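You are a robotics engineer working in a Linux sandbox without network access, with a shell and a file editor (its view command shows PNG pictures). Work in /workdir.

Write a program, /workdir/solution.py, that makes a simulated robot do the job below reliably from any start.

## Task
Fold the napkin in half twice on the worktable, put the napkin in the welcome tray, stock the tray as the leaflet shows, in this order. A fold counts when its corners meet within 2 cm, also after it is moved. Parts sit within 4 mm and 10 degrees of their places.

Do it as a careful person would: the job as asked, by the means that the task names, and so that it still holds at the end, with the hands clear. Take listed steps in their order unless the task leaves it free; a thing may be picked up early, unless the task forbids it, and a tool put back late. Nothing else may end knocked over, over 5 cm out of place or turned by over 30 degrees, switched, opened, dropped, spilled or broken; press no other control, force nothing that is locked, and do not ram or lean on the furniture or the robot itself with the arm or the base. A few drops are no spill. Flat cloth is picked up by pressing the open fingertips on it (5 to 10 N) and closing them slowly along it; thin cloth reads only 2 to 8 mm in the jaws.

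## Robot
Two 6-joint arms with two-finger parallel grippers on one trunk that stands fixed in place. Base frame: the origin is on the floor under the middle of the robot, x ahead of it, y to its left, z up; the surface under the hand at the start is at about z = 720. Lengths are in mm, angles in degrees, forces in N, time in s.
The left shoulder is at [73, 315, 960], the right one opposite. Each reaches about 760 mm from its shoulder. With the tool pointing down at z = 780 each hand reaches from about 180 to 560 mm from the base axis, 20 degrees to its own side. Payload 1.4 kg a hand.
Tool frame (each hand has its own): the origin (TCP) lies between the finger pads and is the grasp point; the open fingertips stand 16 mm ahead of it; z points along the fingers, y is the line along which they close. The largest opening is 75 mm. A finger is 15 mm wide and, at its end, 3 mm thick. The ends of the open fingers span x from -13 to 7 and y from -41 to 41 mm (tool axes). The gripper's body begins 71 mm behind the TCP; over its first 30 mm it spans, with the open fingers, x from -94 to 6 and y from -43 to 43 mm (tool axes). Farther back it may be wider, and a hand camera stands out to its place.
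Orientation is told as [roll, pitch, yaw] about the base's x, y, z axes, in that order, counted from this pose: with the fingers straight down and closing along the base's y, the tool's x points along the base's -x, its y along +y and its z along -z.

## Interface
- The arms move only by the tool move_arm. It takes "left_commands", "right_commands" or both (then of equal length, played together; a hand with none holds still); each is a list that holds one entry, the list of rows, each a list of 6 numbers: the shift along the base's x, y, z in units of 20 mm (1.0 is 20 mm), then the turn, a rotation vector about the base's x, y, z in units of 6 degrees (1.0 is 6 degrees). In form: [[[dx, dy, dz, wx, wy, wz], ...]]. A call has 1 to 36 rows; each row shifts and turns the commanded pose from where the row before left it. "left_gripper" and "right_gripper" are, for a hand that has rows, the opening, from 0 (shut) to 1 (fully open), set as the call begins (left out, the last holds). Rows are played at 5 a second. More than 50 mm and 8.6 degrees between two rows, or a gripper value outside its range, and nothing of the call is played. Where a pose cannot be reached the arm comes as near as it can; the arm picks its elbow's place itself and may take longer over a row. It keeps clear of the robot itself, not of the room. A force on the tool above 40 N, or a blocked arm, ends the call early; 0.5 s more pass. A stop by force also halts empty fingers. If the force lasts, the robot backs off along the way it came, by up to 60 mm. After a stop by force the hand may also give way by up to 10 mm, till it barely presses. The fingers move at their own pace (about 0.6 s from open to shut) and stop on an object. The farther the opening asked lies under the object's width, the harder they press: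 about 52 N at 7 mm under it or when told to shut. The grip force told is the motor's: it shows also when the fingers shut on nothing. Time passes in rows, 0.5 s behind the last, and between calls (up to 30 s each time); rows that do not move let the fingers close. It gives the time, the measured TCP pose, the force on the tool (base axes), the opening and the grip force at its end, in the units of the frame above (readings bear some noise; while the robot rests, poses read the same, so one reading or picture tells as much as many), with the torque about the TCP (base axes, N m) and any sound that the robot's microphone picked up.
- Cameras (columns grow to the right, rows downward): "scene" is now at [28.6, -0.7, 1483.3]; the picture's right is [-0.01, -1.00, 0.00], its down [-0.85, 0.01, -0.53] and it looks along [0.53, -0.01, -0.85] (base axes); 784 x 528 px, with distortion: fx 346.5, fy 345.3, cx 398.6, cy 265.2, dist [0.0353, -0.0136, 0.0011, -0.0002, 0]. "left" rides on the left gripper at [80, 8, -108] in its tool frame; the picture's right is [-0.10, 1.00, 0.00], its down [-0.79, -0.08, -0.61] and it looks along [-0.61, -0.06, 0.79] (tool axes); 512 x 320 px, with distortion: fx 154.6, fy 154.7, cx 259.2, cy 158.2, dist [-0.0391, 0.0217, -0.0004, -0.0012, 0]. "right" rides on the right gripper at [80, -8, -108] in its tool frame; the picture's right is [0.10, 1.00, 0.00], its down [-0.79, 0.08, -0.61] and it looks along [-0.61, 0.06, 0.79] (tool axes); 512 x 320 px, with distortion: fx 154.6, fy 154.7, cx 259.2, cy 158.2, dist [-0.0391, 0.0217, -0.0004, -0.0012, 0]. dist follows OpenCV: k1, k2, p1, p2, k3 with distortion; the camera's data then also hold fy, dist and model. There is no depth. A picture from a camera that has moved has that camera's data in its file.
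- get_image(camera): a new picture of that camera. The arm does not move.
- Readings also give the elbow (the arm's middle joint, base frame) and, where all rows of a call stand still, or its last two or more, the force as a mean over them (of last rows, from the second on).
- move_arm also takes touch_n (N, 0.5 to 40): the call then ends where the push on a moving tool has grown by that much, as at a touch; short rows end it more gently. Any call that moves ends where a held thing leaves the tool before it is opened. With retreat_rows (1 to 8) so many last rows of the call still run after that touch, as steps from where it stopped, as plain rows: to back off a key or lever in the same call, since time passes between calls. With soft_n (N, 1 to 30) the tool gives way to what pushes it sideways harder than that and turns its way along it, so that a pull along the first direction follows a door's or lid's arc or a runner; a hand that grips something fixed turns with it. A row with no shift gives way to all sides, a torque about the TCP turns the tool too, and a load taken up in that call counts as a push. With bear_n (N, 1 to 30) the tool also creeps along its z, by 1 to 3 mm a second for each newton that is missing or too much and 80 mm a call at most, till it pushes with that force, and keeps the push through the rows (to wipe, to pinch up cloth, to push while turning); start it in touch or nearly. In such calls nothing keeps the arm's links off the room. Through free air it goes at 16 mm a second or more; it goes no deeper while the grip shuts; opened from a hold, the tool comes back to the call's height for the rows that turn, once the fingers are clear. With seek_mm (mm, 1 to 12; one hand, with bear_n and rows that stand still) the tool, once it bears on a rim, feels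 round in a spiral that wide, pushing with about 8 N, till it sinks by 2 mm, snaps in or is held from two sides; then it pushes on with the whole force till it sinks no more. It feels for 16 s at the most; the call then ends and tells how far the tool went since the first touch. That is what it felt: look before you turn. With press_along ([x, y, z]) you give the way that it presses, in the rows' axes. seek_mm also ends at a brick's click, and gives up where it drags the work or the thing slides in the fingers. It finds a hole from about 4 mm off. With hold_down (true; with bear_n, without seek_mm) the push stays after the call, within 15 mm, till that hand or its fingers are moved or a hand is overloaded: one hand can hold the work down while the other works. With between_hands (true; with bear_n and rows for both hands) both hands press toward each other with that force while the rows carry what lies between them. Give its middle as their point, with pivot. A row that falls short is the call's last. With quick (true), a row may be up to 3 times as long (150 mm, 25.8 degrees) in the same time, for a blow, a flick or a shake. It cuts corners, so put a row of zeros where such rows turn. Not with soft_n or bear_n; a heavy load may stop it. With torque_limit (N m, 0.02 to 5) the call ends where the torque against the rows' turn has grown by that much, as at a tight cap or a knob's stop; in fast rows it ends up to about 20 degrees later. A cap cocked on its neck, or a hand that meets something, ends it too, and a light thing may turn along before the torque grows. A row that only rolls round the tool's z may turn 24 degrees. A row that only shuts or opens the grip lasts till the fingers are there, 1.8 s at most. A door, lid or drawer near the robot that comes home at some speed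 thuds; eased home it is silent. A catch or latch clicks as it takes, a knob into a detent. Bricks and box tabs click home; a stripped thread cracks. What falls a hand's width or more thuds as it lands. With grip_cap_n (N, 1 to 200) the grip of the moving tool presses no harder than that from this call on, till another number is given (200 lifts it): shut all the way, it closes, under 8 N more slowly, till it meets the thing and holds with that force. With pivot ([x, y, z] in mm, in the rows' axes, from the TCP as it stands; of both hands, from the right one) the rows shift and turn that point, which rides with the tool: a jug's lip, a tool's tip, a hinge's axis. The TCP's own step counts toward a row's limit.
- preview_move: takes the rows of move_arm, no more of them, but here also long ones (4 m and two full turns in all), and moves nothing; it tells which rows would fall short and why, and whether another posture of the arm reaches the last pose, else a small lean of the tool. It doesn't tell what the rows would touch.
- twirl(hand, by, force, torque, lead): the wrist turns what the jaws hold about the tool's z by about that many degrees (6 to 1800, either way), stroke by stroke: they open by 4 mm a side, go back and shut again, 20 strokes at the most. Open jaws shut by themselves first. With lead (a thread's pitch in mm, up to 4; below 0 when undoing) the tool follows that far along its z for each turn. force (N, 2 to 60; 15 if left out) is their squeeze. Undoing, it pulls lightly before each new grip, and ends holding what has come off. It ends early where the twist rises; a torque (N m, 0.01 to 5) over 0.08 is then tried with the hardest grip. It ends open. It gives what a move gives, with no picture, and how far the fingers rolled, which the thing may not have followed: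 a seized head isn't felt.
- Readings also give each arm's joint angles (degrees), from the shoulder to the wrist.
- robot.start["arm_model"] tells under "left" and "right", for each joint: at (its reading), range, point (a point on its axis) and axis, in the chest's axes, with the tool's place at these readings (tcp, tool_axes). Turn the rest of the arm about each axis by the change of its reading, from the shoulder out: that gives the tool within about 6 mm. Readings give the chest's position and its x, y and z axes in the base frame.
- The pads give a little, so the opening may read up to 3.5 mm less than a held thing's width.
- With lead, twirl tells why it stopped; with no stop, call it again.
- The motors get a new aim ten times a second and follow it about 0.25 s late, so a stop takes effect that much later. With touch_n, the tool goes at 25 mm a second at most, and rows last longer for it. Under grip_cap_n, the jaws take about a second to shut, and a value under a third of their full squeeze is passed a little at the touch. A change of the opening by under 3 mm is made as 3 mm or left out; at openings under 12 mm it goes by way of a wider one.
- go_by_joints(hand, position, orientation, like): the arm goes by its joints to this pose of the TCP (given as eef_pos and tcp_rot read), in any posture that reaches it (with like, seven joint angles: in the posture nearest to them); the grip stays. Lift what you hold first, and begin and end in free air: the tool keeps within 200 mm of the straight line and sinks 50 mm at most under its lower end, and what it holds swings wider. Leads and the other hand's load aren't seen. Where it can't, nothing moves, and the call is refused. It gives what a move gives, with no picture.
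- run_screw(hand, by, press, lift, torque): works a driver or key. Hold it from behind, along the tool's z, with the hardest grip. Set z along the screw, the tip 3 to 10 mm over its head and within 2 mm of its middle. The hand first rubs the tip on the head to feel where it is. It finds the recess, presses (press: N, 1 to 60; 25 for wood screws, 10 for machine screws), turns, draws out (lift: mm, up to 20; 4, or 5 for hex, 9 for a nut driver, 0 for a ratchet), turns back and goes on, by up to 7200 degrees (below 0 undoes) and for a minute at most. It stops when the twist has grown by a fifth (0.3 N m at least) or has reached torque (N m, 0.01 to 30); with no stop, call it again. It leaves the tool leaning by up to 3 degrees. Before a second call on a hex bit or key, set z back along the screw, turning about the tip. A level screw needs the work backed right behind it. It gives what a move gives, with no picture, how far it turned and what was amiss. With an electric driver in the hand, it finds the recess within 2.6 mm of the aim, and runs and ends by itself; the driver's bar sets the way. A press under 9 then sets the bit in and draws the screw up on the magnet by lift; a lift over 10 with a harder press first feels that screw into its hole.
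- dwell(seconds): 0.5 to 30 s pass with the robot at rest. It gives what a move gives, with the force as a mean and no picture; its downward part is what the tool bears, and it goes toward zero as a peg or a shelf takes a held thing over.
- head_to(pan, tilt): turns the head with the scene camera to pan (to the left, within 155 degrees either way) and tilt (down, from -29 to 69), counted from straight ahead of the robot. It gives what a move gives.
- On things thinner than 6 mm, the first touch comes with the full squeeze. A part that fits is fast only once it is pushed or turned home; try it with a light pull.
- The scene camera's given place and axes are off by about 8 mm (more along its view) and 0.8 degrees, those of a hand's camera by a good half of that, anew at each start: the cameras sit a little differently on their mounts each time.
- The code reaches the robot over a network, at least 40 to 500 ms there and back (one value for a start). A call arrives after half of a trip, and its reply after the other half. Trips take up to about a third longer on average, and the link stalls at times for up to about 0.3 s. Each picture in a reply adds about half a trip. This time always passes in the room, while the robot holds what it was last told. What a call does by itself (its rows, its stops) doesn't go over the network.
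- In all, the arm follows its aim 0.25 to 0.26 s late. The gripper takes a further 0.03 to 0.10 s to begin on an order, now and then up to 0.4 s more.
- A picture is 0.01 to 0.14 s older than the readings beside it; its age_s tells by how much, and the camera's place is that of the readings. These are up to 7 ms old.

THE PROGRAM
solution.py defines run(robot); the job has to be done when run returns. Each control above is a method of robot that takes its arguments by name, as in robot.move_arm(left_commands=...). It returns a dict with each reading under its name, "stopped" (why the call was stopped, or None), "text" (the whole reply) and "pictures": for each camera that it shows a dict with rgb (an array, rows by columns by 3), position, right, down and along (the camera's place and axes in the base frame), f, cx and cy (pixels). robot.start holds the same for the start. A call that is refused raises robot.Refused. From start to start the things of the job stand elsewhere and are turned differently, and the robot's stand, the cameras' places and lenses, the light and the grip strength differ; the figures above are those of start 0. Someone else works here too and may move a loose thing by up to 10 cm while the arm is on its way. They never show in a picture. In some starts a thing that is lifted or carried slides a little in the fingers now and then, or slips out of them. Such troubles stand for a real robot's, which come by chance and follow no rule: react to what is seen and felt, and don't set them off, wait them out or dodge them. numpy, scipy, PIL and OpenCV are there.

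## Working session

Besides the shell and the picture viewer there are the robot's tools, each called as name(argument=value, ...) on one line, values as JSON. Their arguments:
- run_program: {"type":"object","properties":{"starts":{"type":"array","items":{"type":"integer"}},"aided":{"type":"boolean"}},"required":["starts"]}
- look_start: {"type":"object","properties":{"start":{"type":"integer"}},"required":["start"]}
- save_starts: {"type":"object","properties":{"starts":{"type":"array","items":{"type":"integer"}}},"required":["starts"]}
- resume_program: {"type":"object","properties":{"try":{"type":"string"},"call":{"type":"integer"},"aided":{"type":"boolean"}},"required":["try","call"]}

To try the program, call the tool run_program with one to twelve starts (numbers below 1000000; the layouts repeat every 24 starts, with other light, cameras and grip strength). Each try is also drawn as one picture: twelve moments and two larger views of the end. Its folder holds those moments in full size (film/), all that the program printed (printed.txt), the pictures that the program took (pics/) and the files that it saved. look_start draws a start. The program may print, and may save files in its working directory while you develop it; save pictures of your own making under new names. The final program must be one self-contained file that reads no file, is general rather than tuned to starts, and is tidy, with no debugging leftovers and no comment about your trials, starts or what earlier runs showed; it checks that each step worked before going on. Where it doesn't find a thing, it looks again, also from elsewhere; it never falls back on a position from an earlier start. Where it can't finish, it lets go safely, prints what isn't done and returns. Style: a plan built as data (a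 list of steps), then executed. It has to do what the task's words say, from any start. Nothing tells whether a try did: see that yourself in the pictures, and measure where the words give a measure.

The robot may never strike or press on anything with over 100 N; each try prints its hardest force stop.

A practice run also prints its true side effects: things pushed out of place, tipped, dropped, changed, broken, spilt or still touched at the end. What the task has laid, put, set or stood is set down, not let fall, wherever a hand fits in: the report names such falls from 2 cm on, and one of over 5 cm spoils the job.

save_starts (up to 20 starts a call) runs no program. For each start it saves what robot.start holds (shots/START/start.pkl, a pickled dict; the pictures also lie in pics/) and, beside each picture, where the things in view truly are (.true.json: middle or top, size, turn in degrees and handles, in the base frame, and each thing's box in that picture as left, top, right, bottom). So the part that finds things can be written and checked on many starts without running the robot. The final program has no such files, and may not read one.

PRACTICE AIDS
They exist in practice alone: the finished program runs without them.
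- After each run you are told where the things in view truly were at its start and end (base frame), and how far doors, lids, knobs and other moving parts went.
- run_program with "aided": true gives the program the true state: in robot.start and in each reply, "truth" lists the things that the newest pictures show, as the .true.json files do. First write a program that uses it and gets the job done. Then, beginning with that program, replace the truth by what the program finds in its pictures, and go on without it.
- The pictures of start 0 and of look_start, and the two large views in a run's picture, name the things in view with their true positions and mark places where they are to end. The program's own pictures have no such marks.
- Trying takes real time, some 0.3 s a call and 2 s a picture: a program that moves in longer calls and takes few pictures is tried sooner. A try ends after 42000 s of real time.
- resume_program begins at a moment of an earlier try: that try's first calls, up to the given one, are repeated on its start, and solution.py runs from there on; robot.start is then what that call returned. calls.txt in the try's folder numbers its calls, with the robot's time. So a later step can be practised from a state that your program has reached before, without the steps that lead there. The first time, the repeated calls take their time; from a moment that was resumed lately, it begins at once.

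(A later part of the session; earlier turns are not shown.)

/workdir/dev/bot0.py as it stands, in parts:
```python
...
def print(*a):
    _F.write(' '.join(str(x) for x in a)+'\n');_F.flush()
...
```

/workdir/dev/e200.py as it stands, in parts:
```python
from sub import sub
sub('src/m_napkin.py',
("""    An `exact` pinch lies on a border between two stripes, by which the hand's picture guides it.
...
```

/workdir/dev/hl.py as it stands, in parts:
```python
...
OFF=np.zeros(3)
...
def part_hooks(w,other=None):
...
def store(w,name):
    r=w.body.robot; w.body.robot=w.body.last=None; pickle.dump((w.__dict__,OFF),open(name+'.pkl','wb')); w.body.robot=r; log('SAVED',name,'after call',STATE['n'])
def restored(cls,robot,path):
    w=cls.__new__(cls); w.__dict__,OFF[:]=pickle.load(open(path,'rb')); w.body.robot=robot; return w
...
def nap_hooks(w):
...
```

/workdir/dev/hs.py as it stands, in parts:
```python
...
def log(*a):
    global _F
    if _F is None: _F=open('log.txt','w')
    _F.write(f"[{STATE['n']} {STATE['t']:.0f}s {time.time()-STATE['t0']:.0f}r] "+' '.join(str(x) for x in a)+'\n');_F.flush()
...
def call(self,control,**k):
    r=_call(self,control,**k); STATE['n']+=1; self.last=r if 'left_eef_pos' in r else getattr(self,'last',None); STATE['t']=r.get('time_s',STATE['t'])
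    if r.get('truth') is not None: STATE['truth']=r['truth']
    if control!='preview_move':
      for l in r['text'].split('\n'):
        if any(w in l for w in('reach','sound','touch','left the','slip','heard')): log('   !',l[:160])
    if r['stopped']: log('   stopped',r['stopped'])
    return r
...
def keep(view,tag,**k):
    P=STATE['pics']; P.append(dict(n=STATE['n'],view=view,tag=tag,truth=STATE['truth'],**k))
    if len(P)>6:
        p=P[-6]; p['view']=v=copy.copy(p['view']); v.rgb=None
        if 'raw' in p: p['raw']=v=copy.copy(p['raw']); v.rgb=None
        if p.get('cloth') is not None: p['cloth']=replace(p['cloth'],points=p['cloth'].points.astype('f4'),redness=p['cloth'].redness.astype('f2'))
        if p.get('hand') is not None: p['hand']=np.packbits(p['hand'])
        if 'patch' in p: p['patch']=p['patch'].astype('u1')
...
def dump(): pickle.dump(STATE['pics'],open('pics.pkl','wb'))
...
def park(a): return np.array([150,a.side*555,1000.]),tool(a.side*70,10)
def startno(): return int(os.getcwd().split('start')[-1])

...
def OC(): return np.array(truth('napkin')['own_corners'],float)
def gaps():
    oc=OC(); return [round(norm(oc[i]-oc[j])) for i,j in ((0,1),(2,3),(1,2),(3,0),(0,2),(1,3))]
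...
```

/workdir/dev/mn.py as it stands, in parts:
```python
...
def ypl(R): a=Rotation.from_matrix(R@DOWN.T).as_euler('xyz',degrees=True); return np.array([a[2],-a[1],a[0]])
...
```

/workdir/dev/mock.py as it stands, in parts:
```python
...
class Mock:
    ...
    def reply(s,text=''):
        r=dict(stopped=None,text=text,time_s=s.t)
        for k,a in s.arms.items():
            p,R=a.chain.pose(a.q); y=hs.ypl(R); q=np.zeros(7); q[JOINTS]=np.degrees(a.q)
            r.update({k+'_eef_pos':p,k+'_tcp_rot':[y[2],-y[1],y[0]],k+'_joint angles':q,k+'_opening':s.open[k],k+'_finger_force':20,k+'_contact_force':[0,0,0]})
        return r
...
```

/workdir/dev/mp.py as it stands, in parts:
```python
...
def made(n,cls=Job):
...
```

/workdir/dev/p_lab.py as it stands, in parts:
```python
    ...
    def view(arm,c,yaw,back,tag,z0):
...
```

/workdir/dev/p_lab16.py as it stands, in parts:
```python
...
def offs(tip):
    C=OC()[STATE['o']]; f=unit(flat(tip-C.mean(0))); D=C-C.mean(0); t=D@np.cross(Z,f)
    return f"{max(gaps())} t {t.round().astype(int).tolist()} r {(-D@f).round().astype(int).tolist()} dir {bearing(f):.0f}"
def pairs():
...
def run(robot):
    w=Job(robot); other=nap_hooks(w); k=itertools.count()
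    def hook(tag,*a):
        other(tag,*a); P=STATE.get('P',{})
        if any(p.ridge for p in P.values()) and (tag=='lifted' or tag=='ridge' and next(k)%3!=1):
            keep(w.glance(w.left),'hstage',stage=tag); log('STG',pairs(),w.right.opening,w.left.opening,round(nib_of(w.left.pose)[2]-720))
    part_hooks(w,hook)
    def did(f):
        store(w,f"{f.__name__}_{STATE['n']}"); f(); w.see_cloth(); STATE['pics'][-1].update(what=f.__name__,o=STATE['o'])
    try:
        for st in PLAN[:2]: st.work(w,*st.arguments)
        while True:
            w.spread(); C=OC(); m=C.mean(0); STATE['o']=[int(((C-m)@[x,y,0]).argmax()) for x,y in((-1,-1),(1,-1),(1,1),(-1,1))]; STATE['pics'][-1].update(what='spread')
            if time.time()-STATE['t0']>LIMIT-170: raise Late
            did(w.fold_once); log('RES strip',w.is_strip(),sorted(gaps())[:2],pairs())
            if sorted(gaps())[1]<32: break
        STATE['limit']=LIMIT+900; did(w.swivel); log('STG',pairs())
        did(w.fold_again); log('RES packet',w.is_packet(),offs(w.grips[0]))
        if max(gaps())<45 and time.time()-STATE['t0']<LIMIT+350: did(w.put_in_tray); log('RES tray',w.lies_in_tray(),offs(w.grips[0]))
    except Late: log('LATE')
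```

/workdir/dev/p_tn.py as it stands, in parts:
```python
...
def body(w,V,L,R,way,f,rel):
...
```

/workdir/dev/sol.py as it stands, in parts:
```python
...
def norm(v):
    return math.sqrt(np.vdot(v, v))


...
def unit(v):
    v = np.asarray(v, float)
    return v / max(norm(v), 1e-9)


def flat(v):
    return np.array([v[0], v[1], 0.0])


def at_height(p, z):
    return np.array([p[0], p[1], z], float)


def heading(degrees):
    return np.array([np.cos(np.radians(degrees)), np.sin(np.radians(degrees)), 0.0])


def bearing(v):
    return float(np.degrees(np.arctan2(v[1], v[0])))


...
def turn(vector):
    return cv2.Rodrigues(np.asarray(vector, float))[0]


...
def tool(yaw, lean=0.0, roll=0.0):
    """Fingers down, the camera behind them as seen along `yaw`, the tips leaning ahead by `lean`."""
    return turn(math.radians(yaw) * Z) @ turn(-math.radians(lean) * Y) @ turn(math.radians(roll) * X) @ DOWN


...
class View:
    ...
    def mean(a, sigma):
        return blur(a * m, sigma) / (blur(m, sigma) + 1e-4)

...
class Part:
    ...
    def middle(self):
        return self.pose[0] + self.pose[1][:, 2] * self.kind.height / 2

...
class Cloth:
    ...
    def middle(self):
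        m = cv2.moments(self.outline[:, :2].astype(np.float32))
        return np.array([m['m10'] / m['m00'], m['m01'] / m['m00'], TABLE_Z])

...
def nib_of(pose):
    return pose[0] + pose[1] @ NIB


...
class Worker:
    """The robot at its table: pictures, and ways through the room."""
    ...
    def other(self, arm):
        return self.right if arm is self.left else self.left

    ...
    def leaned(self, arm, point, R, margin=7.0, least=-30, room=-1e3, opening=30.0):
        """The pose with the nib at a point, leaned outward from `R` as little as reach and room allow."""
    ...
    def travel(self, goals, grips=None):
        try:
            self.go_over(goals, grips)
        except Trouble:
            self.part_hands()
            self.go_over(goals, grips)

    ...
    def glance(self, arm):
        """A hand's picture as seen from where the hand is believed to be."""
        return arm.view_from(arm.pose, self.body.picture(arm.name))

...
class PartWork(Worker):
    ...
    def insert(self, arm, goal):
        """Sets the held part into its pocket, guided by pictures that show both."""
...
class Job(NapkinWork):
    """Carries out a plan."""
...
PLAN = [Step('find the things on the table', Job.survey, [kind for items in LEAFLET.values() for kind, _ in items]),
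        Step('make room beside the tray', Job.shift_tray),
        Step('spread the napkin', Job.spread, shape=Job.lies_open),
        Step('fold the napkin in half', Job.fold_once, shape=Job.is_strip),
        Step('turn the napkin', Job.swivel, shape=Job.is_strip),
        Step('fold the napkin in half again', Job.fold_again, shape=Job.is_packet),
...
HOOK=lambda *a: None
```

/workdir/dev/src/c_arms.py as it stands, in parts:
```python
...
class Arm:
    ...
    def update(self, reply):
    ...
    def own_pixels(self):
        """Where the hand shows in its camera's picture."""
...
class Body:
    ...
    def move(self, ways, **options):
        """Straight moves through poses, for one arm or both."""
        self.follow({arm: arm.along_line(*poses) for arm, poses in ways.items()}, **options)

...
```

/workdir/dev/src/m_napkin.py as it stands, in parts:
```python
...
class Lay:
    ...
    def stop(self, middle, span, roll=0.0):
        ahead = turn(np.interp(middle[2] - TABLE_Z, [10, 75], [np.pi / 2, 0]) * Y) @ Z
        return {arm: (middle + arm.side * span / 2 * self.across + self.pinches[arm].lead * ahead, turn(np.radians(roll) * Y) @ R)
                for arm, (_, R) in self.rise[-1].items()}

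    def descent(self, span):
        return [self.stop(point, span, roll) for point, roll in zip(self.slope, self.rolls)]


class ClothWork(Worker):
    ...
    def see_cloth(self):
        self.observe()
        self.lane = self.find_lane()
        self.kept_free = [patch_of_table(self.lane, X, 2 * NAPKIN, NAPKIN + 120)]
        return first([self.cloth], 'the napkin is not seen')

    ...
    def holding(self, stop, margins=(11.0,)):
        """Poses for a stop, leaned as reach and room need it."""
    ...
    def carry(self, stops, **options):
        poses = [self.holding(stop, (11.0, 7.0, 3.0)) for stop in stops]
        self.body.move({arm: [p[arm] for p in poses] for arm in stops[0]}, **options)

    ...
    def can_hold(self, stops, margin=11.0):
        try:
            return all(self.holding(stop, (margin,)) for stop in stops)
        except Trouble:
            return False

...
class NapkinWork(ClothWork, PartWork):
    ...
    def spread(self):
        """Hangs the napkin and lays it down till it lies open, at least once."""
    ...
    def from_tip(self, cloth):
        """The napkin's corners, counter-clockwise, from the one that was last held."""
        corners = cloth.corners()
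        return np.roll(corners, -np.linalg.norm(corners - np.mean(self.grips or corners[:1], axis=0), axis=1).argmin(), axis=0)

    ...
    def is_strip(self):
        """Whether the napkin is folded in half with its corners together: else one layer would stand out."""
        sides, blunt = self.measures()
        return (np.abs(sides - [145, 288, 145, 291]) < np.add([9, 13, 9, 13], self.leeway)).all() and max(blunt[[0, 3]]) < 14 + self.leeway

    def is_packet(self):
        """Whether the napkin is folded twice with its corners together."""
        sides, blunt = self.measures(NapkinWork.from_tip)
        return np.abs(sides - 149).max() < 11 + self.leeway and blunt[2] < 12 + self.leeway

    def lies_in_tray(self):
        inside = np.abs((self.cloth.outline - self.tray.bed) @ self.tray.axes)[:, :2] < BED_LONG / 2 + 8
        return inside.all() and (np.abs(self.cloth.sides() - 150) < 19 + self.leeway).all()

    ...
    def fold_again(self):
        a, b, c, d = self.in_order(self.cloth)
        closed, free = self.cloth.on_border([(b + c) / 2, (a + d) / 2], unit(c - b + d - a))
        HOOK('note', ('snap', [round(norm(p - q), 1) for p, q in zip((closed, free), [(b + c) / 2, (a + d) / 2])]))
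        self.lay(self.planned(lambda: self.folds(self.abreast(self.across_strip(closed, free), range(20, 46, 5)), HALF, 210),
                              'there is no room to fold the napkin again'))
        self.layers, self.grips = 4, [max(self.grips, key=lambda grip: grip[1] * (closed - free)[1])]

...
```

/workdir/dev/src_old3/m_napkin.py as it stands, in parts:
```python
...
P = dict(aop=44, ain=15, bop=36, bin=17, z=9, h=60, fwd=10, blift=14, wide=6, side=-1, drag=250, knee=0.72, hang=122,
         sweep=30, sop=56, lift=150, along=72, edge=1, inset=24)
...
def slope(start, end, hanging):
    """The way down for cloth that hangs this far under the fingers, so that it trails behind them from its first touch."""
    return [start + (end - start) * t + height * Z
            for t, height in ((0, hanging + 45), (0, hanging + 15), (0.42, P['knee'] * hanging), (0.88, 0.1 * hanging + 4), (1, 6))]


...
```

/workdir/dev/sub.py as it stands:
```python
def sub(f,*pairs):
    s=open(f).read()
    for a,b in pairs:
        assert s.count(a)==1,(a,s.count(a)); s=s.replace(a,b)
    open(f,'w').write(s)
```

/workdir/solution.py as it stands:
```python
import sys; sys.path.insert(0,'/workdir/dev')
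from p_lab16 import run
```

View /workdir/dev/a.png

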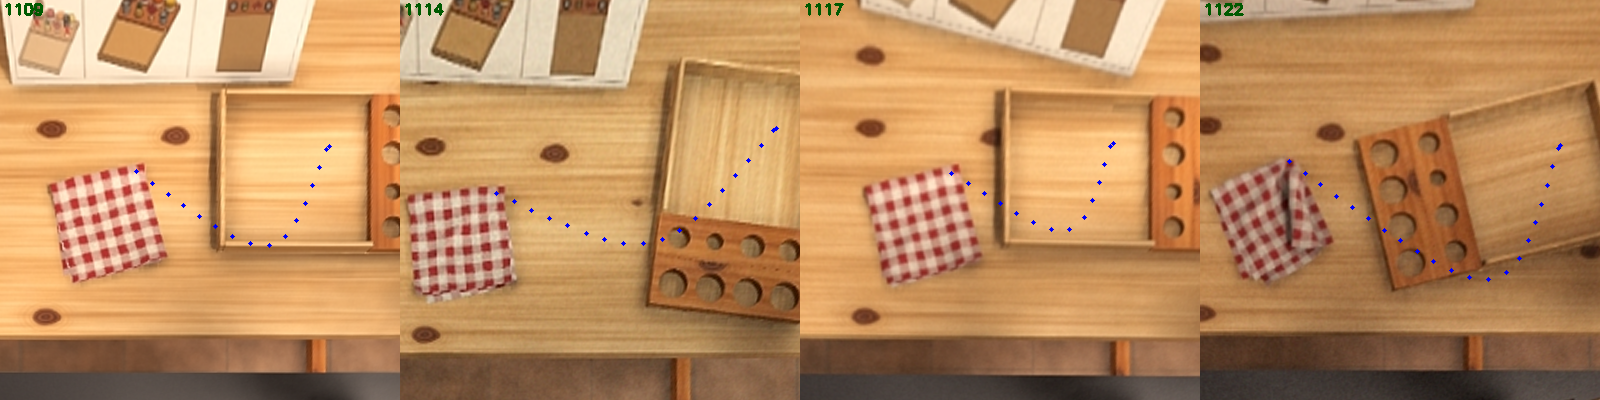

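```bash
cd /workdir/dev; grep OBSERVE ../runs/127_start1117/log.txt | cut -c1-400 | head -3; grep -h -m1 OBSERVE ../runs/{095,114,119,122,127}_*/log.txt | sed -E 's/.*tray (\[[^]]*\]).*/\1/' | tr '\n' ' '; sed -n '1,/^class TableMap/p' src/b_table.py
```

```text
[4 6s 46r] OBSERVE cpu 8.0 tray [ -2.4 -12.7] -0.6 [492.0, -287.0] 180.0 flask 3586 [ 14.2 -12.7  -0. ] tilt 90/90 cranb 2330 [ 10.1 -16.1  -0. ] tilt 90/90 honey 2035 [  9.2 -16.4  -0. ] tilt 0/0 apric 1787 [  6.9 -16.4  -0. ] tilt 0/0 cup 1271 [ 13.  -11.3  -0. ] tilt 0/0 cup 999 [ 10.5 -12.4   0. ] tilt 0/0 heart 872 [  8.5 -14.3   0. ] tilt 0/0 bell 855 [ 10.2 -11.1  -0.1] tilt 0/0
[26 62s 123r] OBSERVE cpu 2.2 tray [  0.6 -17.4] -0.6 [492.0, -341.0] 180.0 flask 3685 [ 14.2 -12.7  -0. ] tilt 90/90 cranb 2330 [ 10.1 -16.1  -0. ] tilt 90/90 honey 2061 [  9.2 -16.4  -0. ] tilt 0/0 apric 1812 [  6.9 -16.4  -0. ] tilt 0/0 cup 1269 [ 13.  -11.3  -0. ] tilt 0/0 cup 983 [ 10.5 -12.4   0. ] tilt 0/0 heart 878 [  8.5 -14.3   0. ] tilt 0/0 bell 850 [ 10.2 -11.1  -0.1] tilt 0/0
[27 62s 128r] OBSERVE cpu 2.2 tray [  0.6 -17.4] -0.6 [492.0, -341.0] 180.0 flask 3686 [ 14.2 -12.7  -0. ] tilt 90/90 cranb 2333 [ 10.1 -16.1  -0. ] tilt 90/90 honey 2046 [  9.2 -16.4  -0. ] tilt 0/0 apric 1797 [  6.9 -16.4  -0. ] tilt 0/0 cup 1265 [ 13.  -11.3  -0. ] tilt 0/0 cup 989 [ 10.5 -12.4   0. ] tilt 0/0 heart 873 [  8.5 -14.3   0. ] tilt 0/0 bell 855 [ 10.2 -11.1  -0.1] tilt 0/0
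[1.1 0.7] [ 0.5 -1.7] [-0.8 -0.6] [ 0.5 -1. ] [-0.3 -0.3] [-0.6 -1.1] [ 0.6 -1.4] [ 1.1 -1.5] [ 0.2 -0.2] [ 0.1 -0.6] [ 1.5 -1.6] [ 1.6 -0.8] [ 2.1 -0.6] [ 1.2 -1. ] [-0.4 -1.7] [ 0.9 -1.3] [-1.4  1.1] [ 2.4 -1. ] [-1.7  0.1] [ 1.1 -1.6] [-0.1  1.7] [ 1.2 -0.3] [-0.5  1.9] [2.3 1. ] [ 1.  -0.7] [-0.  -0.6] [-0.6 -1.3] [-0.9  2.3] [ 0.2 -0.9] [0.2 0.7] [0.6 0. ] [ 0.2 -0.7] [ 1.5 -0.5] [ 1.9 -1.2] [1.1 0.7] [-0.   0.3] [ 1.8 -1.7] [-0.4 -0.1] [ 1.  -1.1] [ 0.1 -1.2] [ 1.1 -0.9] [1.3 1. ] [-0.7 -0.9] [1.  0.1] [ 0.6 -1.6] [0.5 0.9] [ 1.2 -0.2] [0.6 0.1] [ 1.3 -1.4] [ 2.  -1.3] [-0.1 -0.2] [-0.5 -1.8] [ 0.9 -0.9] [0.6 0.4] [-1.3 -0.4] [ -2.4 -12.7] [ 1.1 -1.2] [0.2 0.1] [1.  0.2] [-0.1 -0.7] # ---------------------------------------------------------------- the table as a map

TABLE_Z = 720.0
TABLE_SIZE = np.array([800.0, 1230.0])
TABLE_THICK = 25.0
# Where the near, right, left and far edge show, counted from the table's middle.
TABLE_EDGES = (-403.0, -624.5, 620.0, 409.5)
CELL = 2.0


def find_edge(view, middle, out, half, search):
    """Pixels on the straight edge near `middle` at which wood ends towards `out`."""
    along = np.cross(out, Z)
    s, t = np.arange(-search, search + 1.0), np.linspace(-half, half, 90)
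    columns = np.arange(len(t))
    uv = view.project(middle + s[:, None, None] * out + t[None, :, None] * along)
    light = blur(logs(view.rgb)[..., :2].mean(-1), 0.6)
    drop = -np.gradient(blur(sample(light, uv), 0.8), axis=0) * view.shows(uv)
    yellow = blur(sample(view.rgb[..., 1].astype(np.float32) - view.rgb[..., 2], uv), 2)
    merit = np.clip(drop, 0, 0.06) * np.clip(np.roll(yellow, 12, axis=0) / 45, 0, 1) ** 2
    lines = np.concatenate([np.clip(np.arange(len(s))[:, None] + np.round(slope * t).astype(int), 0, len(s) - 1)
                            for slope in np.linspace(-0.06, 0.06, 49)])
    rows = np.clip(lines[merit[lines, columns].sum(1).argmax()] + np.arange(-4, 5)[:, None], 0, len(s) - 1)
    w = np.maximum(drop[rows, columns], 0) ** 3
    good = w.max(0) > 0.012 ** 3
    if good.sum() < 5:
        raise Trouble('an edge of the table is not seen')
    at = (w * s[rows]).sum(0)[good] / w.sum(0)[good]
    return view.project(middle + at[:, None] * out + t[good, None] * along)


def level_on_table(view, slack):
    """The head's view, corrected so that the table has its true shape, and the table's middle.

    The left and the far edge are looked for within `slack` of where the other two suggest them.
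    """
    deep, wide = TABLE_SIZE
    under = TABLE_Z - TABLE_THICK
    near = find_edge(view, np.array([280, 0, under]), -X, 480, 120)
    x = np.median(view.on_plane(near, under)[:, 0])
    right = find_edge(view, np.array([x + deep / 2, -wide / 2 - 20, TABLE_Z]), -Y, deep / 2 - 20, 220)
    y = np.median(view.on_plane(right, TABLE_Z)[:, 1])
    left = find_edge(view, np.array([x + deep / 2, y + wide + 15, TABLE_Z]), Y, deep / 2 - 20, slack)
    far = find_edge(view, np.array([x + deep + 10, y + 220, TABLE_Z]), X, 180, slack)
    edges = list(zip((near, right, left, far), (under, TABLE_Z, TABLE_Z, TABLE_Z), (0, 1, 1, 0), TABLE_EDGES, (1.0, 1.0, 1.0, 3.0)))

    def gaps(a):
        v = view.moved(a[:3], np.radians(a[3:6]))
        spin = turn(np.radians(a[8]) * Z)
        return [(((v.on_plane(uv, z) - flat(a[6:8])) @ spin)[:, k] - at) / spread for uv, z, k, at, spread in edges]

    a = np.r_[np.zeros(6), x + deep / 2, y + wide / 2, 0]
    for loss in ('soft_l1', 'cauchy'):
        a = least_squares(lambda a: np.concatenate(gaps(a) + [a[:3] / 8, a[3:6] / 0.7, a[8:] / 0.3]),
                          a, loss=loss, f_scale=1.5).x
    if min((np.abs(g) < 1.5).sum() for g in gaps(a)[:3]) < 45 or abs(a[2]) > 45 or norm(a[3:6]) > 3.5:
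        raise Trouble("the table's edges do not fit together")
    return view.moved(a[:3], np.radians(a[3:6])), a[6:8]


def bare_wood(rgb, seen):
    """Where a picture from above shows wood, knots included."""
    L = logs(rgb)
    red, yellow, light = blur(L[..., 0] - L[..., 1], 0.8), blur(L[..., 1] - L[..., 2], 0.8), L[..., 1]
    warm = seen & (yellow > 0.2) & (red > -0.05) & (light > 4.0)
    if warm.sum() < 50:
        return warm
    red0, yellow0 = np.median(red[warm]), np.median(yellow[warm])
    wood = seen & (np.abs(red - red0) < 0.16) & (np.abs(yellow - yellow0) < 0.2) & (light > 3.8)
    _, labels, stats, _ = cv2.connectedComponentsWithStats((~wood).astype(np.uint8))
    for i in np.flatnonzero(stats[:, 4] < 330):
        left, top, w, h = stats[i, :4]
        box = np.s_[top:top + h, left:left + w]
        spot = labels[box] == i
        r = red[box][spot]
        if i and r.mean() > red0 and r.max() < red0 + 0.6 and yellow[box][spot].min() > 0.1 and seen[box][spot].all():
            wood[box] |= spot
    return shrink(wood, 2)


def grain(light, mask, fine, coarse):
    """The wood's pattern, free of shadows and exposure."""
    m = mask.astype(np.float32)

    def mean(a, sigma):
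        return blur(a * m, sigma) / (blur(m, sigma) + 1e-4)

    band = (mean(light, fine) - mean(light, coarse)) * m
    return band / np.sqrt(mean(band * band, 3 * coarse) + 0.012 ** 2)


def brightness(rgb):
    return logs(rgb)[..., 1:].mean(-1)


class TableMap:
```

```bash
cd /workdir/dev
python - <<'E'
from sub import sub
sub('c_arms',("""        return self.call('move_arm', **arguments, **options)

    def bear_down""","""        reply = self.call('move_arm', **arguments, **options)
        for arm in openings if reply['stopped'] else ():
            arm.lag = np.zeros(6)
        return reply

    def bear_down"""),
("close = norm(view.p - guess.p) < 25 and","close = norm(view.p - guess.p) < (25 if fit > 0.7 else 11) and"))
sub('m_napkin',("""            HOOK('down')
            self.failures = ()""","""            HOOK('laid', lay, span)
            self.failures = ()"""))
E
cat sub.py; cat build.py; cat mn.py | head -c 3500; tail -c +5000 hs.py | head -c 3000
```

```text
def sub(f,*pairs):
    s=open(f).read()
    for a,b in pairs:
        assert s.count(a)==1,(a,s.count(a)); s=s.replace(a,b)
    open(f,'w').write(s)
import glob,sys
src='\n\n'.join(open(f).read() for f in sorted(glob.glob('/workdir/dev/src/*.py')))
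open('/workdir/dev/sol.py','w').write(src)
if 'final' in sys.argv: open('/workdir/solution.py','w').write(src)
"""mock run of the napkin steps on the stored head pictures"""
from mp import *
def rect(end,way,long,wide):
    n=np.cross(Z,way); k=np.array([end-long*way-wide/2*n,end-wide/2*n,end+wide/2*n,end-long*way+wide/2*n,end-long*way-wide/2*n]); k[:,2]=720
    m=np.r_[0,np.cumsum(np.linalg.norm(np.diff(k,axis=0),axis=1))]; o=resampled(k,m,np.arange(0,m[-1],2))
    s,t=np.meshgrid(np.arange(-long,0,2.),np.arange(-wide/2,wide/2,2.)); s,t=s.ravel(),t.ravel(); P=at_height(end,720)+s[:,None]*way+t[:,None]*n
    return Cloth(o,np.full(len(o),np.exp(4j*np.radians(bearing(way)))),P,np.sin(2*np.pi*(s+long/2)/CHECK)+np.sin(2*np.pi*t/CHECK))
def diamond(end,way): u=heading(bearing(way)+45); return rect(end-80*way+74*u,u,148,148)
def ypl(R): a=Rotation.from_matrix(R@DOWN.T).as_euler('xyz',degrees=True); return np.array([a[2],-a[1],a[0]])
def one(n):
    t0=time.time()
    class J(Job):
        def lay(s,lay):
            m.held=1.5; m.cur=None; super().lay(lay); end=lay.slope[-1]; way=unit(flat(end-lay.slope[-2])); ex=next(iter(lay.pinches.values())).exact; s.note.append(f'lay{len(lay.pinches)}{"e"*ex}@{end[:2]}')
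            if not ex: s.cloth=rect(end+8*way,way,285,289) if len(lay.pinches)==2 else rect(end,way,230,200)
            elif s.layers==1: s.cloth=rect(end+5*way,way,143,288)
            else:
                s.cloth=rect(end+20*way,way,148,148); s.note.append(str([p.lean for p in lay.pinches.values()]))
        def swivel(s):
            super().swivel(); c=np.mean([nib_of(a.pose) for a in s.arms],axis=0); d=flat(s.grips[0]-c); s.cloth=rect(at_height(c,720)+72*unit(d),unit(d),143,288); s.note.append(f'swivel {bearing(d):.0f}')
        def put_in_tray(s):
            m.held=5; P,plan=next(s.drags(s.right),(None,None)); super().put_in_tray(); way=unit(flat(s.grips[0]-s.tray.bed)); s.cloth=diamond(s.tray.bed+80*way,way); p=P[s.right]; s.note.append(f'tray lean {p.lean} way {bearing(way):.0f} askew {wrap(bearing(way)-s.tray.yaw-45,90):.0f}')
    w,m=made(n,J)
    def hook(tag,*a):
        if tag=='trouble':
            w.note.append('!'+str(a[0]))
            if len(w.note)>14: raise KeyboardInterrupt
        if tag=='did' and not a[1]: w.note.append('NO '+a[0].text)
    sol.HOOK=hook
    try: w.carry_out([replace(st,work=getattr(J,st.work.__name__)) for st in PLAN[1:7]]) 
    except (Trouble,KeyboardInterrupt) as e: w.note.append('FAIL '+str(e))
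    except Exception: w.note.append(traceback.format_exc()[-500:])
    return f'{n}: cpu {time.time()-t0:.0f} '+' | '.join(w.note)+' '+m.report()
if __name__=='__main__':
    with Pool(2) as P:
        for r in P.imap(one,[int(a) for a in sys.argv[1:]] or sorted(H)): print(r[:700],flush=True)
e+'.pkl','wb')); w.body.robot=r; log('SAVED',name,'after call',STATE['n'])
def resumed(cls,robot,path):
    class W(cls):
        def things(s): return tsolids()
    w=W.__new__(W); w.__dict__,STATE['all']=pickle.load(open(path,'rb')); w.body.robot=robot; return w
def nap(tag=''):
    t=truth('napkin')
    if t: log('NAP',tag,t['top_z'],t['lies_open'],np.array(t['own_corners']).astype(int).tolist())
    return t
if hasattr(sol,'Worker'):
    _ov=Worker.overview
    def ov(s):
        v=_ov(s); keep(v,'scene'); nap(); return v
    Worker.overview=ov
    _gr=Body.grip
    def gr(s,o,*a,**k):
        r=_gr(s,o,*a,**k); log('  grip',*[f'{x.name} {x.opening} {x.squeeze}N nib {nib_of(x.pose)} {ypl(x.pose[1])} F {x.force}' for x in o]); return r
    Body.grip=gr
def variant():
    L=open('/workdir/dev/variants.txt').read().strip().split('\n'); open('/workdir/dev/variants.txt','w').write('\n'.join(L[1:])); log('VARIANT',L[0]); return eval(L[0])
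def OC(): return np.array(truth('napkin')['own_corners'],float)
def gaps():
    oc=OC(); return [round(norm(oc[i]-oc[j])) for i,j in ((0,1),(2,3),(1,2),(3,0),(0,2),(1,3))]
def hooks(w):
    def hook(tag,pinches=None):
        if tag=='plan':
            STATE['pics'][-1]['poses']=[p.pose for p in pinches.values()]; log('PLAN',[(p.point.round(),round(p.yaw),p.lean) for p in pinches.values()]); return
        log('  ',tag,*[f'{a.name[0]} open {a.opening} nib {nib_of(a.pose)}' for a in w.arms])
        if tag in('hang','over','down'): w.overview(); STATE['pics'][-1]['tag']=tag
        if tag in ('hang',):
            for a in w.arms:
                if a.opening<74 or nib_of(a.pose)[2]<740: keep(w.body.picture(a.name),'h'+tag)
    sol.HOOK=hook
def see(w,tag):
    c=w.see_cloth(); STATE['pics'][-1]['cloth']=c; log('SEE',tag,'area',round(c.area/NAPKIN**2,2),'sides',c.sides().round(),'true',truth('napkin')['lies_open'],gaps(),OC()[:,2]-720); return c
def ccw():
    oc=OC(); oc[:,2]=720; return oc[np.argsort([bearing(p-oc.mean(0)) for p in oc])]

def ttray():
    t=[t for t in STATE['all'] if t['name']=='welcome tray' and 'centre' in t][0]; return Tray(np.array(t['centre']),t['yaw'])
def old_resumed(cls,robot,path,start):
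    w=resumed(cls,robot,path); s=pickle.load(open(f'/workdir/shots/{start}/start.pkl','rb'))
    for a in w.arms:
        a.chain=Chain(s['arm_model'][a.name],np.array(s['chest position'])); a.weights=None
    w.body.call('dwell',seconds=.5); return wTraceback (most recent call last):
  File "<stdin>", line 2, in <module>
  File "/workdir/dev/sub.py", line 2, in sub
    s=open(f).read()
      ~~~~^^^
FileNotFoundError: [Errno 2] No such file or directory: 'c_arms'
```

```bash
cd /workdir/dev; python - <<'E'
from sub import sub
sub('src/c_arms.py',("""        return self.call('move_arm', **arguments, **options)

    def bear_down""","""        reply = self.call('move_arm', **arguments, **options)
        for arm in openings if reply['stopped'] else ():
            arm.lag = np.zeros(6)
        return reply

    def bear_down"""),
("close = norm(view.p - guess.p) < 25 and","close = norm(view.p - guess.p) < (25 if fit > 0.7 else 11) and"))
sub('src/m_napkin.py',("""            HOOK('down')
            self.failures = ()""","""            HOOK('laid', lay, span)
            self.failures = ()"""))
E
python build.py
cat > p_lab17.py <<'E'
import sys; sys.path.insert(0,'/workdir/dev')
from hl import *
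import hs
LIMIT=1200
class Late(BaseException): pass
_o=Worker.observe
def observe(s):
    if time.time()-STATE['t0']>STATE.get('limit',LIMIT): raise Late
    _o(s)
Worker.observe=observe
def offs(tip):
    C=OC()[STATE['o']]; f=unit(flat(tip-C.mean(0))); D=C-C.mean(0); t=D@np.cross(Z,f)
    return f"{max(gaps())} t {t.round().astype(int).tolist()} r {(-D@f).round().astype(int).tolist()}"
def hoffs(w):
    C=OC()[STATE['o']]; f=unit((nib_of(w.right.pose)+OFF*0-C.mean(0))*[0,1,1]); D=C-C.mean(0)
    return f"{max(gaps())} t {(D@np.cross(f,X)).round().astype(int).tolist()} x {D[:,0].round().astype(int).tolist()}"
def pairs():
    C=OC()[STATE['o']]; u=unit(flat(C[2]+C[3]-C[0]-C[1])); v=np.cross(Z,u)
    return [[round(s*d@u),round(d@v)] for d,s in((C[1]-C[0],-1),(C[2]-C[3],1))]
def variant_lay(w,lay,name):
    near=w.table.low[0]; y=lay.slope[-1][1]; lead=dict(A=22,B=7,C=7,D=0)[name]; slope,rolls=lay.slope,lay.rolls
    if name=='C': slope=slope[:3]+[np.array([near+x,y,720+z]) for x,z in((140,16),(180,7))]; rolls=(*rolls[:2],30,48,48)
    if name=='D': slope=[np.array([near+x,y,720+z]) for x,z in((300,180),(300,150),(190,70),(110,16),(85,7))]; rolls=(0,-10,-30,-48,-48)
    return replace(lay,pinches={a:replace(p,lead=np.sign(p.lead)*lead) for a,p in lay.pinches.items()},slope=slope,rolls=rolls)
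def peek(w,arm,corner,tag):
    yaw=bearing(corner-arm.chain.base)
    w.travel({arm:w.leaned(arm,at_height(corner+45*heading(yaw),765),tool(yaw))},{arm:75}); keep(w.glance(arm),tag,hand=arm.own_pixels(),corner=corner,cloth=w.cloth,grips=list(w.grips),o=STATE['o'],tray=w.tray)
@guarded
def run(robot):
    w=Job(robot); other=nap_hooks(w)
    def shot(name,text=True):
        keep(w.glance(w.left),'hstage',stage=name)
        if text: log('RES lay',name,hoffs(w) if name[0]=='h' else offs(nib_of(w.right.pose)),f'roll {ypl(w.left.pose[1])[2]:.0f}'*(name in 'CD'))
    def hook(tag,*a):
        other(tag,*a); P=STATE.get('P',{})
        if not any(p.ridge for p in P.values()): return
        if tag=='lifted': shot(tag,False); log('STG',pairs())
        if tag=='hang': shot('hA')
        if tag=='laid':
            lay,span=a; shot('A'); last=lay
            for name in list(itertools.permutations('BCD'))[startno()%6]:
                L=variant_lay(w,lay,name); way=unit(flat(last.slope[-1]-last.slope[-2]))
                up=[L.stop(at_height(last.slope[-1]-k*way,720+z),span) for k,z in((15,70),(60,180))]
                if not w.can_hold(up+L.descent(span),3.0): log('RES lay',name,'no'); continue
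                w.carry(up+L.descent(span)[:1],pace=24,rest=3,loaded=True)
                if name=='B': shot('hB')
                w.carry(L.descent(span)[1:],pace=18,loaded=True); shot(name); last=L
    part_hooks(w,hook)
    def did(f):
        store(w,f"{f.__name__}_{STATE['n']}"); f()
        if f==w.fold_again: shot('off',False)
        w.see_cloth(); STATE['pics'][-1].update(what=f.__name__,o=STATE['o'])
    try:
        for st in PLAN[:2]: st.work(w,*st.arguments)
        while True:
            w.spread(); C=OC(); m=C.mean(0); STATE['o']=[int(((C-m)@[x,y,0]).argmax()) for x,y in((-1,-1),(1,-1),(1,1),(-1,1))]; STATE['pics'][-1].update(what='spread')
            if time.time()-STATE['t0']>LIMIT-170: raise Late
            did(w.fold_once); log('RES strip',w.is_strip(),sorted(gaps())[:2],pairs())
            if sorted(gaps())[1]<25: break
        STATE['limit']=LIMIT+1200; did(w.swivel)
        did(w.fold_again); log('RES packet',w.is_packet(),offs(w.grips[0])); dump()
        tip,_,corner,_=w.from_tip(w.cloth); peek(w,w.left,corner,'peek'); f=unit(tip-corner)
        with contextlib.suppress(Trouble):
            pose=w.leaned(w.left,at_height(corner+75*f,748),tool(bearing(f),38),room=8)
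            w.body.move({w.left:[pose]},pace=20); keep(w.glance(w.left),'oblique',corner=corner,o=STATE['o'])
        if max(gaps())<45 and time.time()-STATE['t0']<LIMIT+520:
            w.park(); did(w.put_in_tray); log('RES tray',w.lies_in_tray(),offs(w.grips[0])); peek(w,w.right,w.from_tip(w.cloth)[2],'peek')
    except Late: log('LATE')
E
cat > l17.sh <<'E'
for d in ../runs/$1_*; do echo -n "== ${d##*start} "; grep -E "\] (RES|STG|LATE)|Error|Trouble:" $d/log.txt | sed -E 's/^\[[^]]*\] +//; s/RES (packet|tray|lay)/\n   \1/; s/RES |STG //; s/lay //; s/,//g; s/\[\[/(/; s/\]\]/)/; s/\] \[/|/' | cut -c1-100 | tr '\n' ';' | sed 's/;;/\n/g'; echo; done
E
chmod +x l17.sh
cat > mv17.py <<'E'
import mn
from mn import *
import p_lab17 as PL, hs
def one(n):
    class J(Job): pass
    w,m=made(n,J); return w
import glob
for r in ('1104','1105','1109','1114','1117','1122','1106','1108','1113'):
    f=sorted(glob.glob(f'../runs/127_start{r}/fold_again_*.pkl'))[-1]; w=PL.restored(Job,None,f); got=[]
    w.lay=got.append; w.fold_again(); lay=got[0]; out=[]
    for name in 'BCD':
        L=PL.variant_lay(w,lay,name); ok=w.can_hold(L.descent(112),3.0)
        out.append((name,[ypl(p[1]).round().tolist() for p in w.holding(L.descent(112)[-1],(11.,7.,3.)).values()] if ok else [w.can_hold([s],3.) for s in L.descent(112)]))
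    print(r,round(w.table.low[0]),lay.slope[-1][1],lay.rolls,out)
E
timeout 300 python mv17.py; rm -f log.txt
```

```text
1104 263 0.0 (30, 35, 30, 20, 20) [('B', [[-77.0, 33.0, -24.0], [77.0, 33.0, 24.0]]), ('C', [True, True, True, False, True]), ('D', [True, True, True, True, False])]
1105 256 -105.0 (30, 35, 30, 20, 20) [('B', [[-83.0, 36.0, -15.0], [74.0, 37.0, 25.0]]), ('C', [True, True, True, True, False]), ('D', [True, True, True, True, False])]
1109 264 0.0 (30, 35, 30, 20, 20) [('B', [[-77.0, 33.0, -24.0], [77.0, 33.0, 24.0]]), ('C', [True, True, True, False, False]), ('D', [True, True, True, True, False])]
1114 310 -15.0 (30, 35, 30, 20, 20) [('B', [[-82.0, 39.0, -15.0], [79.0, 36.0, 19.0]]), ('C', [True, True, True, True, False]), ('D', [True, True, True, True, False])]
1117 249 0.0 (30, 35, 30, 20, 20) [('B', [[-77.0, 33.0, -24.0], [77.0, 33.0, 24.0]]), ('C', [[-69.0, 40.0, -41.0], [72.0, 43.0, 37.0]]), ('D', [True, True, True, False, False])]
1122 259 0.0 (30, 35, 30, 20, 20) [('B', [[-77.0, 33.0, -24.0], [77.0, 33.0, 24.0]]), ('C', [True, True, True, True, False]), ('D', [True, True, True, False, False])]
1106 307 0.0 (0, 0, 0, 20, 20) [('B', [[-82.0, 39.0, -14.0], [86.0, 42.0, 9.0]]), ('C', [True, True, True, False, False]), ('D', [[-115.0, 22.0, 48.0], [114.0, 21.0, -43.0]])]
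1108 309 -90.0 (0, 0, 0, 20, 20) [('B', [[-79.0, 37.0, -20.0], [77.0, 33.0, 24.0]]), ('C', [True, True, True, False, False]), ('D', [[-116.0, 21.0, 48.0], [113.0, 23.0, -43.0]])]
1113 313 -105.0 (0, 0, 0, 20, 20) [('B', [[-85.0, 44.0, -11.0], [83.0, 37.0, 13.0]]), ('C', [True, True, True, False, False]), ('D', [[-116.0, 21.0, 49.0], [113.0, 23.0, -43.0]])]
```

```bash
cd /workdir/dev; cat > mv17.py <<'E'
from mn import *
import p_lab17 as PL, hs,glob
def rl(p): y=p[1][:,1]; y=y*np.sign(y[0]); return round(math.degrees(math.asin(-y[2])))
for r in ('1104','1105','1109','1114','1117','1122','1106','1108','1113'):
    f=sorted(glob.glob(f'../runs/127_start{r}/fold_again_*.pkl'))[-1]; w=PL.restored(Job,None,f); got=[]
    w.lay=got.append; w.fold_again(); lay=got[0]; out=[]; near=w.table.low[0]; y=lay.slope[-1][1]
    for name,x,z,sg in (('C',210,7,1),('C',180,7,1),('C',180,16,1),('D',85,7,-1),('D',130,7,-1),('D',130,14,-1)):
        L=PL.variant_lay(w,lay,name)
        for roll in range(55,0,-5):
            s=L.stop(np.array([near+x,y,720+z]),112,sg*roll)
            if w.can_hold([s],3.): out.append((roll,[rl(p) for p in w.holding(s,(11.,7.,3.)).values()])); break
    print(r,round(near),out)
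E
timeout 300 python mv17.py; rm -f log.txt
```

```text
1104 263 [(45, [27, 22]), (50, [32, 28]), (55, [28, 28]), (35, [-31, -31]), (50, [-42, -42]), (50, [-42, -42])]
1105 256 [(35, [19, 25]), (45, [25, 31]), (45, [21, 26]), (40, [-33, -31]), (50, [-43, -41]), (50, [-43, -41])]
1109 264 [(30, [26, 21]), (35, [31, 26]), (40, [31, 27]), (40, [-36, -36]), (50, [-42, -42]), (50, [-42, -42])]
1114 310 [(35, [13, 12]), (35, [17, 21]), (40, [18, 22]), (45, [-33, -41]), (55, [-37, -51]), (55, [-42, -51])]
1117 249 [(45, [23, 23]), (50, [28, 28]), (55, [28, 23]), (35, [-31, -31]), (50, [-42, -42]), (50, [-42, -42])]
1122 259 [(35, [22, 22]), (40, [31, 31]), (45, [32, 27]), (35, [-31, -31]), (50, [-42, -42]), (50, [-46, -42])]
1106 307 [(40, [13, 8]), (25, [21, 16]), (50, [18, 13]), (50, [-42, -42]), (55, [-51, -51]), (55, [-55, -51])]
1108 309 [(30, [9, 16]), (35, [19, 21]), (40, [19, 21]), (50, [-42, -41]), (55, [-55, -46]), (55, [-55, -50])]
1113 313 [(25, [9, 11]), (30, [14, 20]), (30, [14, 16]), (55, [-48, -41]), (55, [-55, -50]), (55, [-55, -50])]
```

```bash
cd /workdir/dev; python - <<'E'
from sub import sub
s=open('p_lab17.py').read(); a=s.index('def variant_lay'); b=s.index('def peek')
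s=s[:a]+'''class Lay2(Lay):
    def stop(s,middle,span,roll=0.0):
        k=np.interp(middle[2]-720,[20,80],[1,0]); lead=k*s.low*X+(1-k)*7*Z
        return {arm:(middle+arm.side*span/2*s.across-arm.side*lead,turn(np.radians(roll)*Y)@R) for arm,(_,R) in s.rise[-1].items()}
def variant_lay(w,lay,name):
    near=w.table.low[0]; y=lay.slope[-1][1]; slope,rolls=lay.slope,lay.rolls
    if name=='D': slope=[np.array([near+x,y,720+z]) for x,z in((305,180),(305,150),(220,75),(155,18),(130,7))]; rolls=(0,-10,-30,-48,-48)
    L=Lay2(lay.pinches,lay.rise,lay.across,lay.widest,slope,rolls); L.low=dict(B=7,E=-15,D=-7)[name]; return L
'''+s[b:]
s=s.replace("permutations('BCD')","permutations('BED')").replace(",f'roll {ypl(w.left.pose[1])[2]:.0f}'*(name in 'CD')","")
open('p_lab17.py','w').write(s)
E
cat > mv17.py <<'E'
from mn import *
import p_lab17 as PL, hs,glob
for r in ('1104','1105','1109','1114','1117','1122','1106','1108','1113'):
    f=sorted(glob.glob(f'../runs/127_start{r}/fold_again_*.pkl'))[-1]; w=PL.restored(Job,None,f); got=[]
    w.lay=got.append; w.fold_again(); lay=got[0]; out=[]
    for name in 'BED':
        L=PL.variant_lay(w,lay,name); way=unit(flat(L.slope[-1]-L.slope[-2])); up=[L.stop(at_height(L.slope[-1]-k*way,720+z),112) for k,z in((15,70),(60,180))]
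        out.append((name,[int(w.can_hold([s],3.)) for s in L.descent(112)+up]))
    print(r,out)
E
timeout 300 python mv17.py; rm -f log.txt; printf "import sys; sys.path.insert(0,'/workdir/dev')\nfrom p_lab17 import run\n" > ../solution.py; df -h /workdir | tail -1
```

```text
1104 [('B', [1, 1, 1, 1, 1, 1, 1]), ('E', [1, 1, 1, 1, 1, 1, 1]), ('D', [1, 1, 1, 1, 1, 1, 1])]
1105 [('B', [1, 1, 1, 1, 1, 1, 1]), ('E', [1, 1, 1, 1, 1, 1, 1]), ('D', [1, 1, 1, 1, 1, 1, 1])]
1109 [('B', [1, 1, 1, 1, 1, 1, 1]), ('E', [1, 1, 1, 1, 1, 1, 1]), ('D', [1, 1, 1, 1, 1, 1, 1])]
1114 [('B', [1, 1, 1, 1, 1, 1, 1]), ('E', [1, 1, 1, 1, 1, 1, 1]), ('D', [1, 1, 1, 1, 1, 1, 1])]
1117 [('B', [1, 1, 1, 1, 1, 1, 1]), ('E', [1, 1, 1, 1, 1, 1, 1]), ('D', [1, 1, 1, 1, 1, 1, 1])]
1122 [('B', [1, 1, 1, 1, 1, 1, 1]), ('E', [1, 1, 1, 1, 1, 1, 1]), ('D', [1, 1, 1, 1, 1, 1, 1])]
1106 [('B', [1, 1, 1, 1, 1, 1, 1]), ('E', [1, 1, 1, 1, 1, 1, 1]), ('D', [1, 1, 1, 1, 1, 1, 1])]
1108 [('B', [1, 1, 1, 1, 1, 1, 1]), ('E', [1, 1, 1, 1, 1, 1, 1]), ('D', [1, 1, 1, 1, 1, 1, 1])]
1113 [('B', [1, 1, 1, 1, 1, 1, 1]), ('E', [1, 1, 1, 1, 1, 1, 1]), ('D', [1, 1, 1, 1, 1, 1, 1])]
/dev/vda        252G   27G   55G  33% /
```

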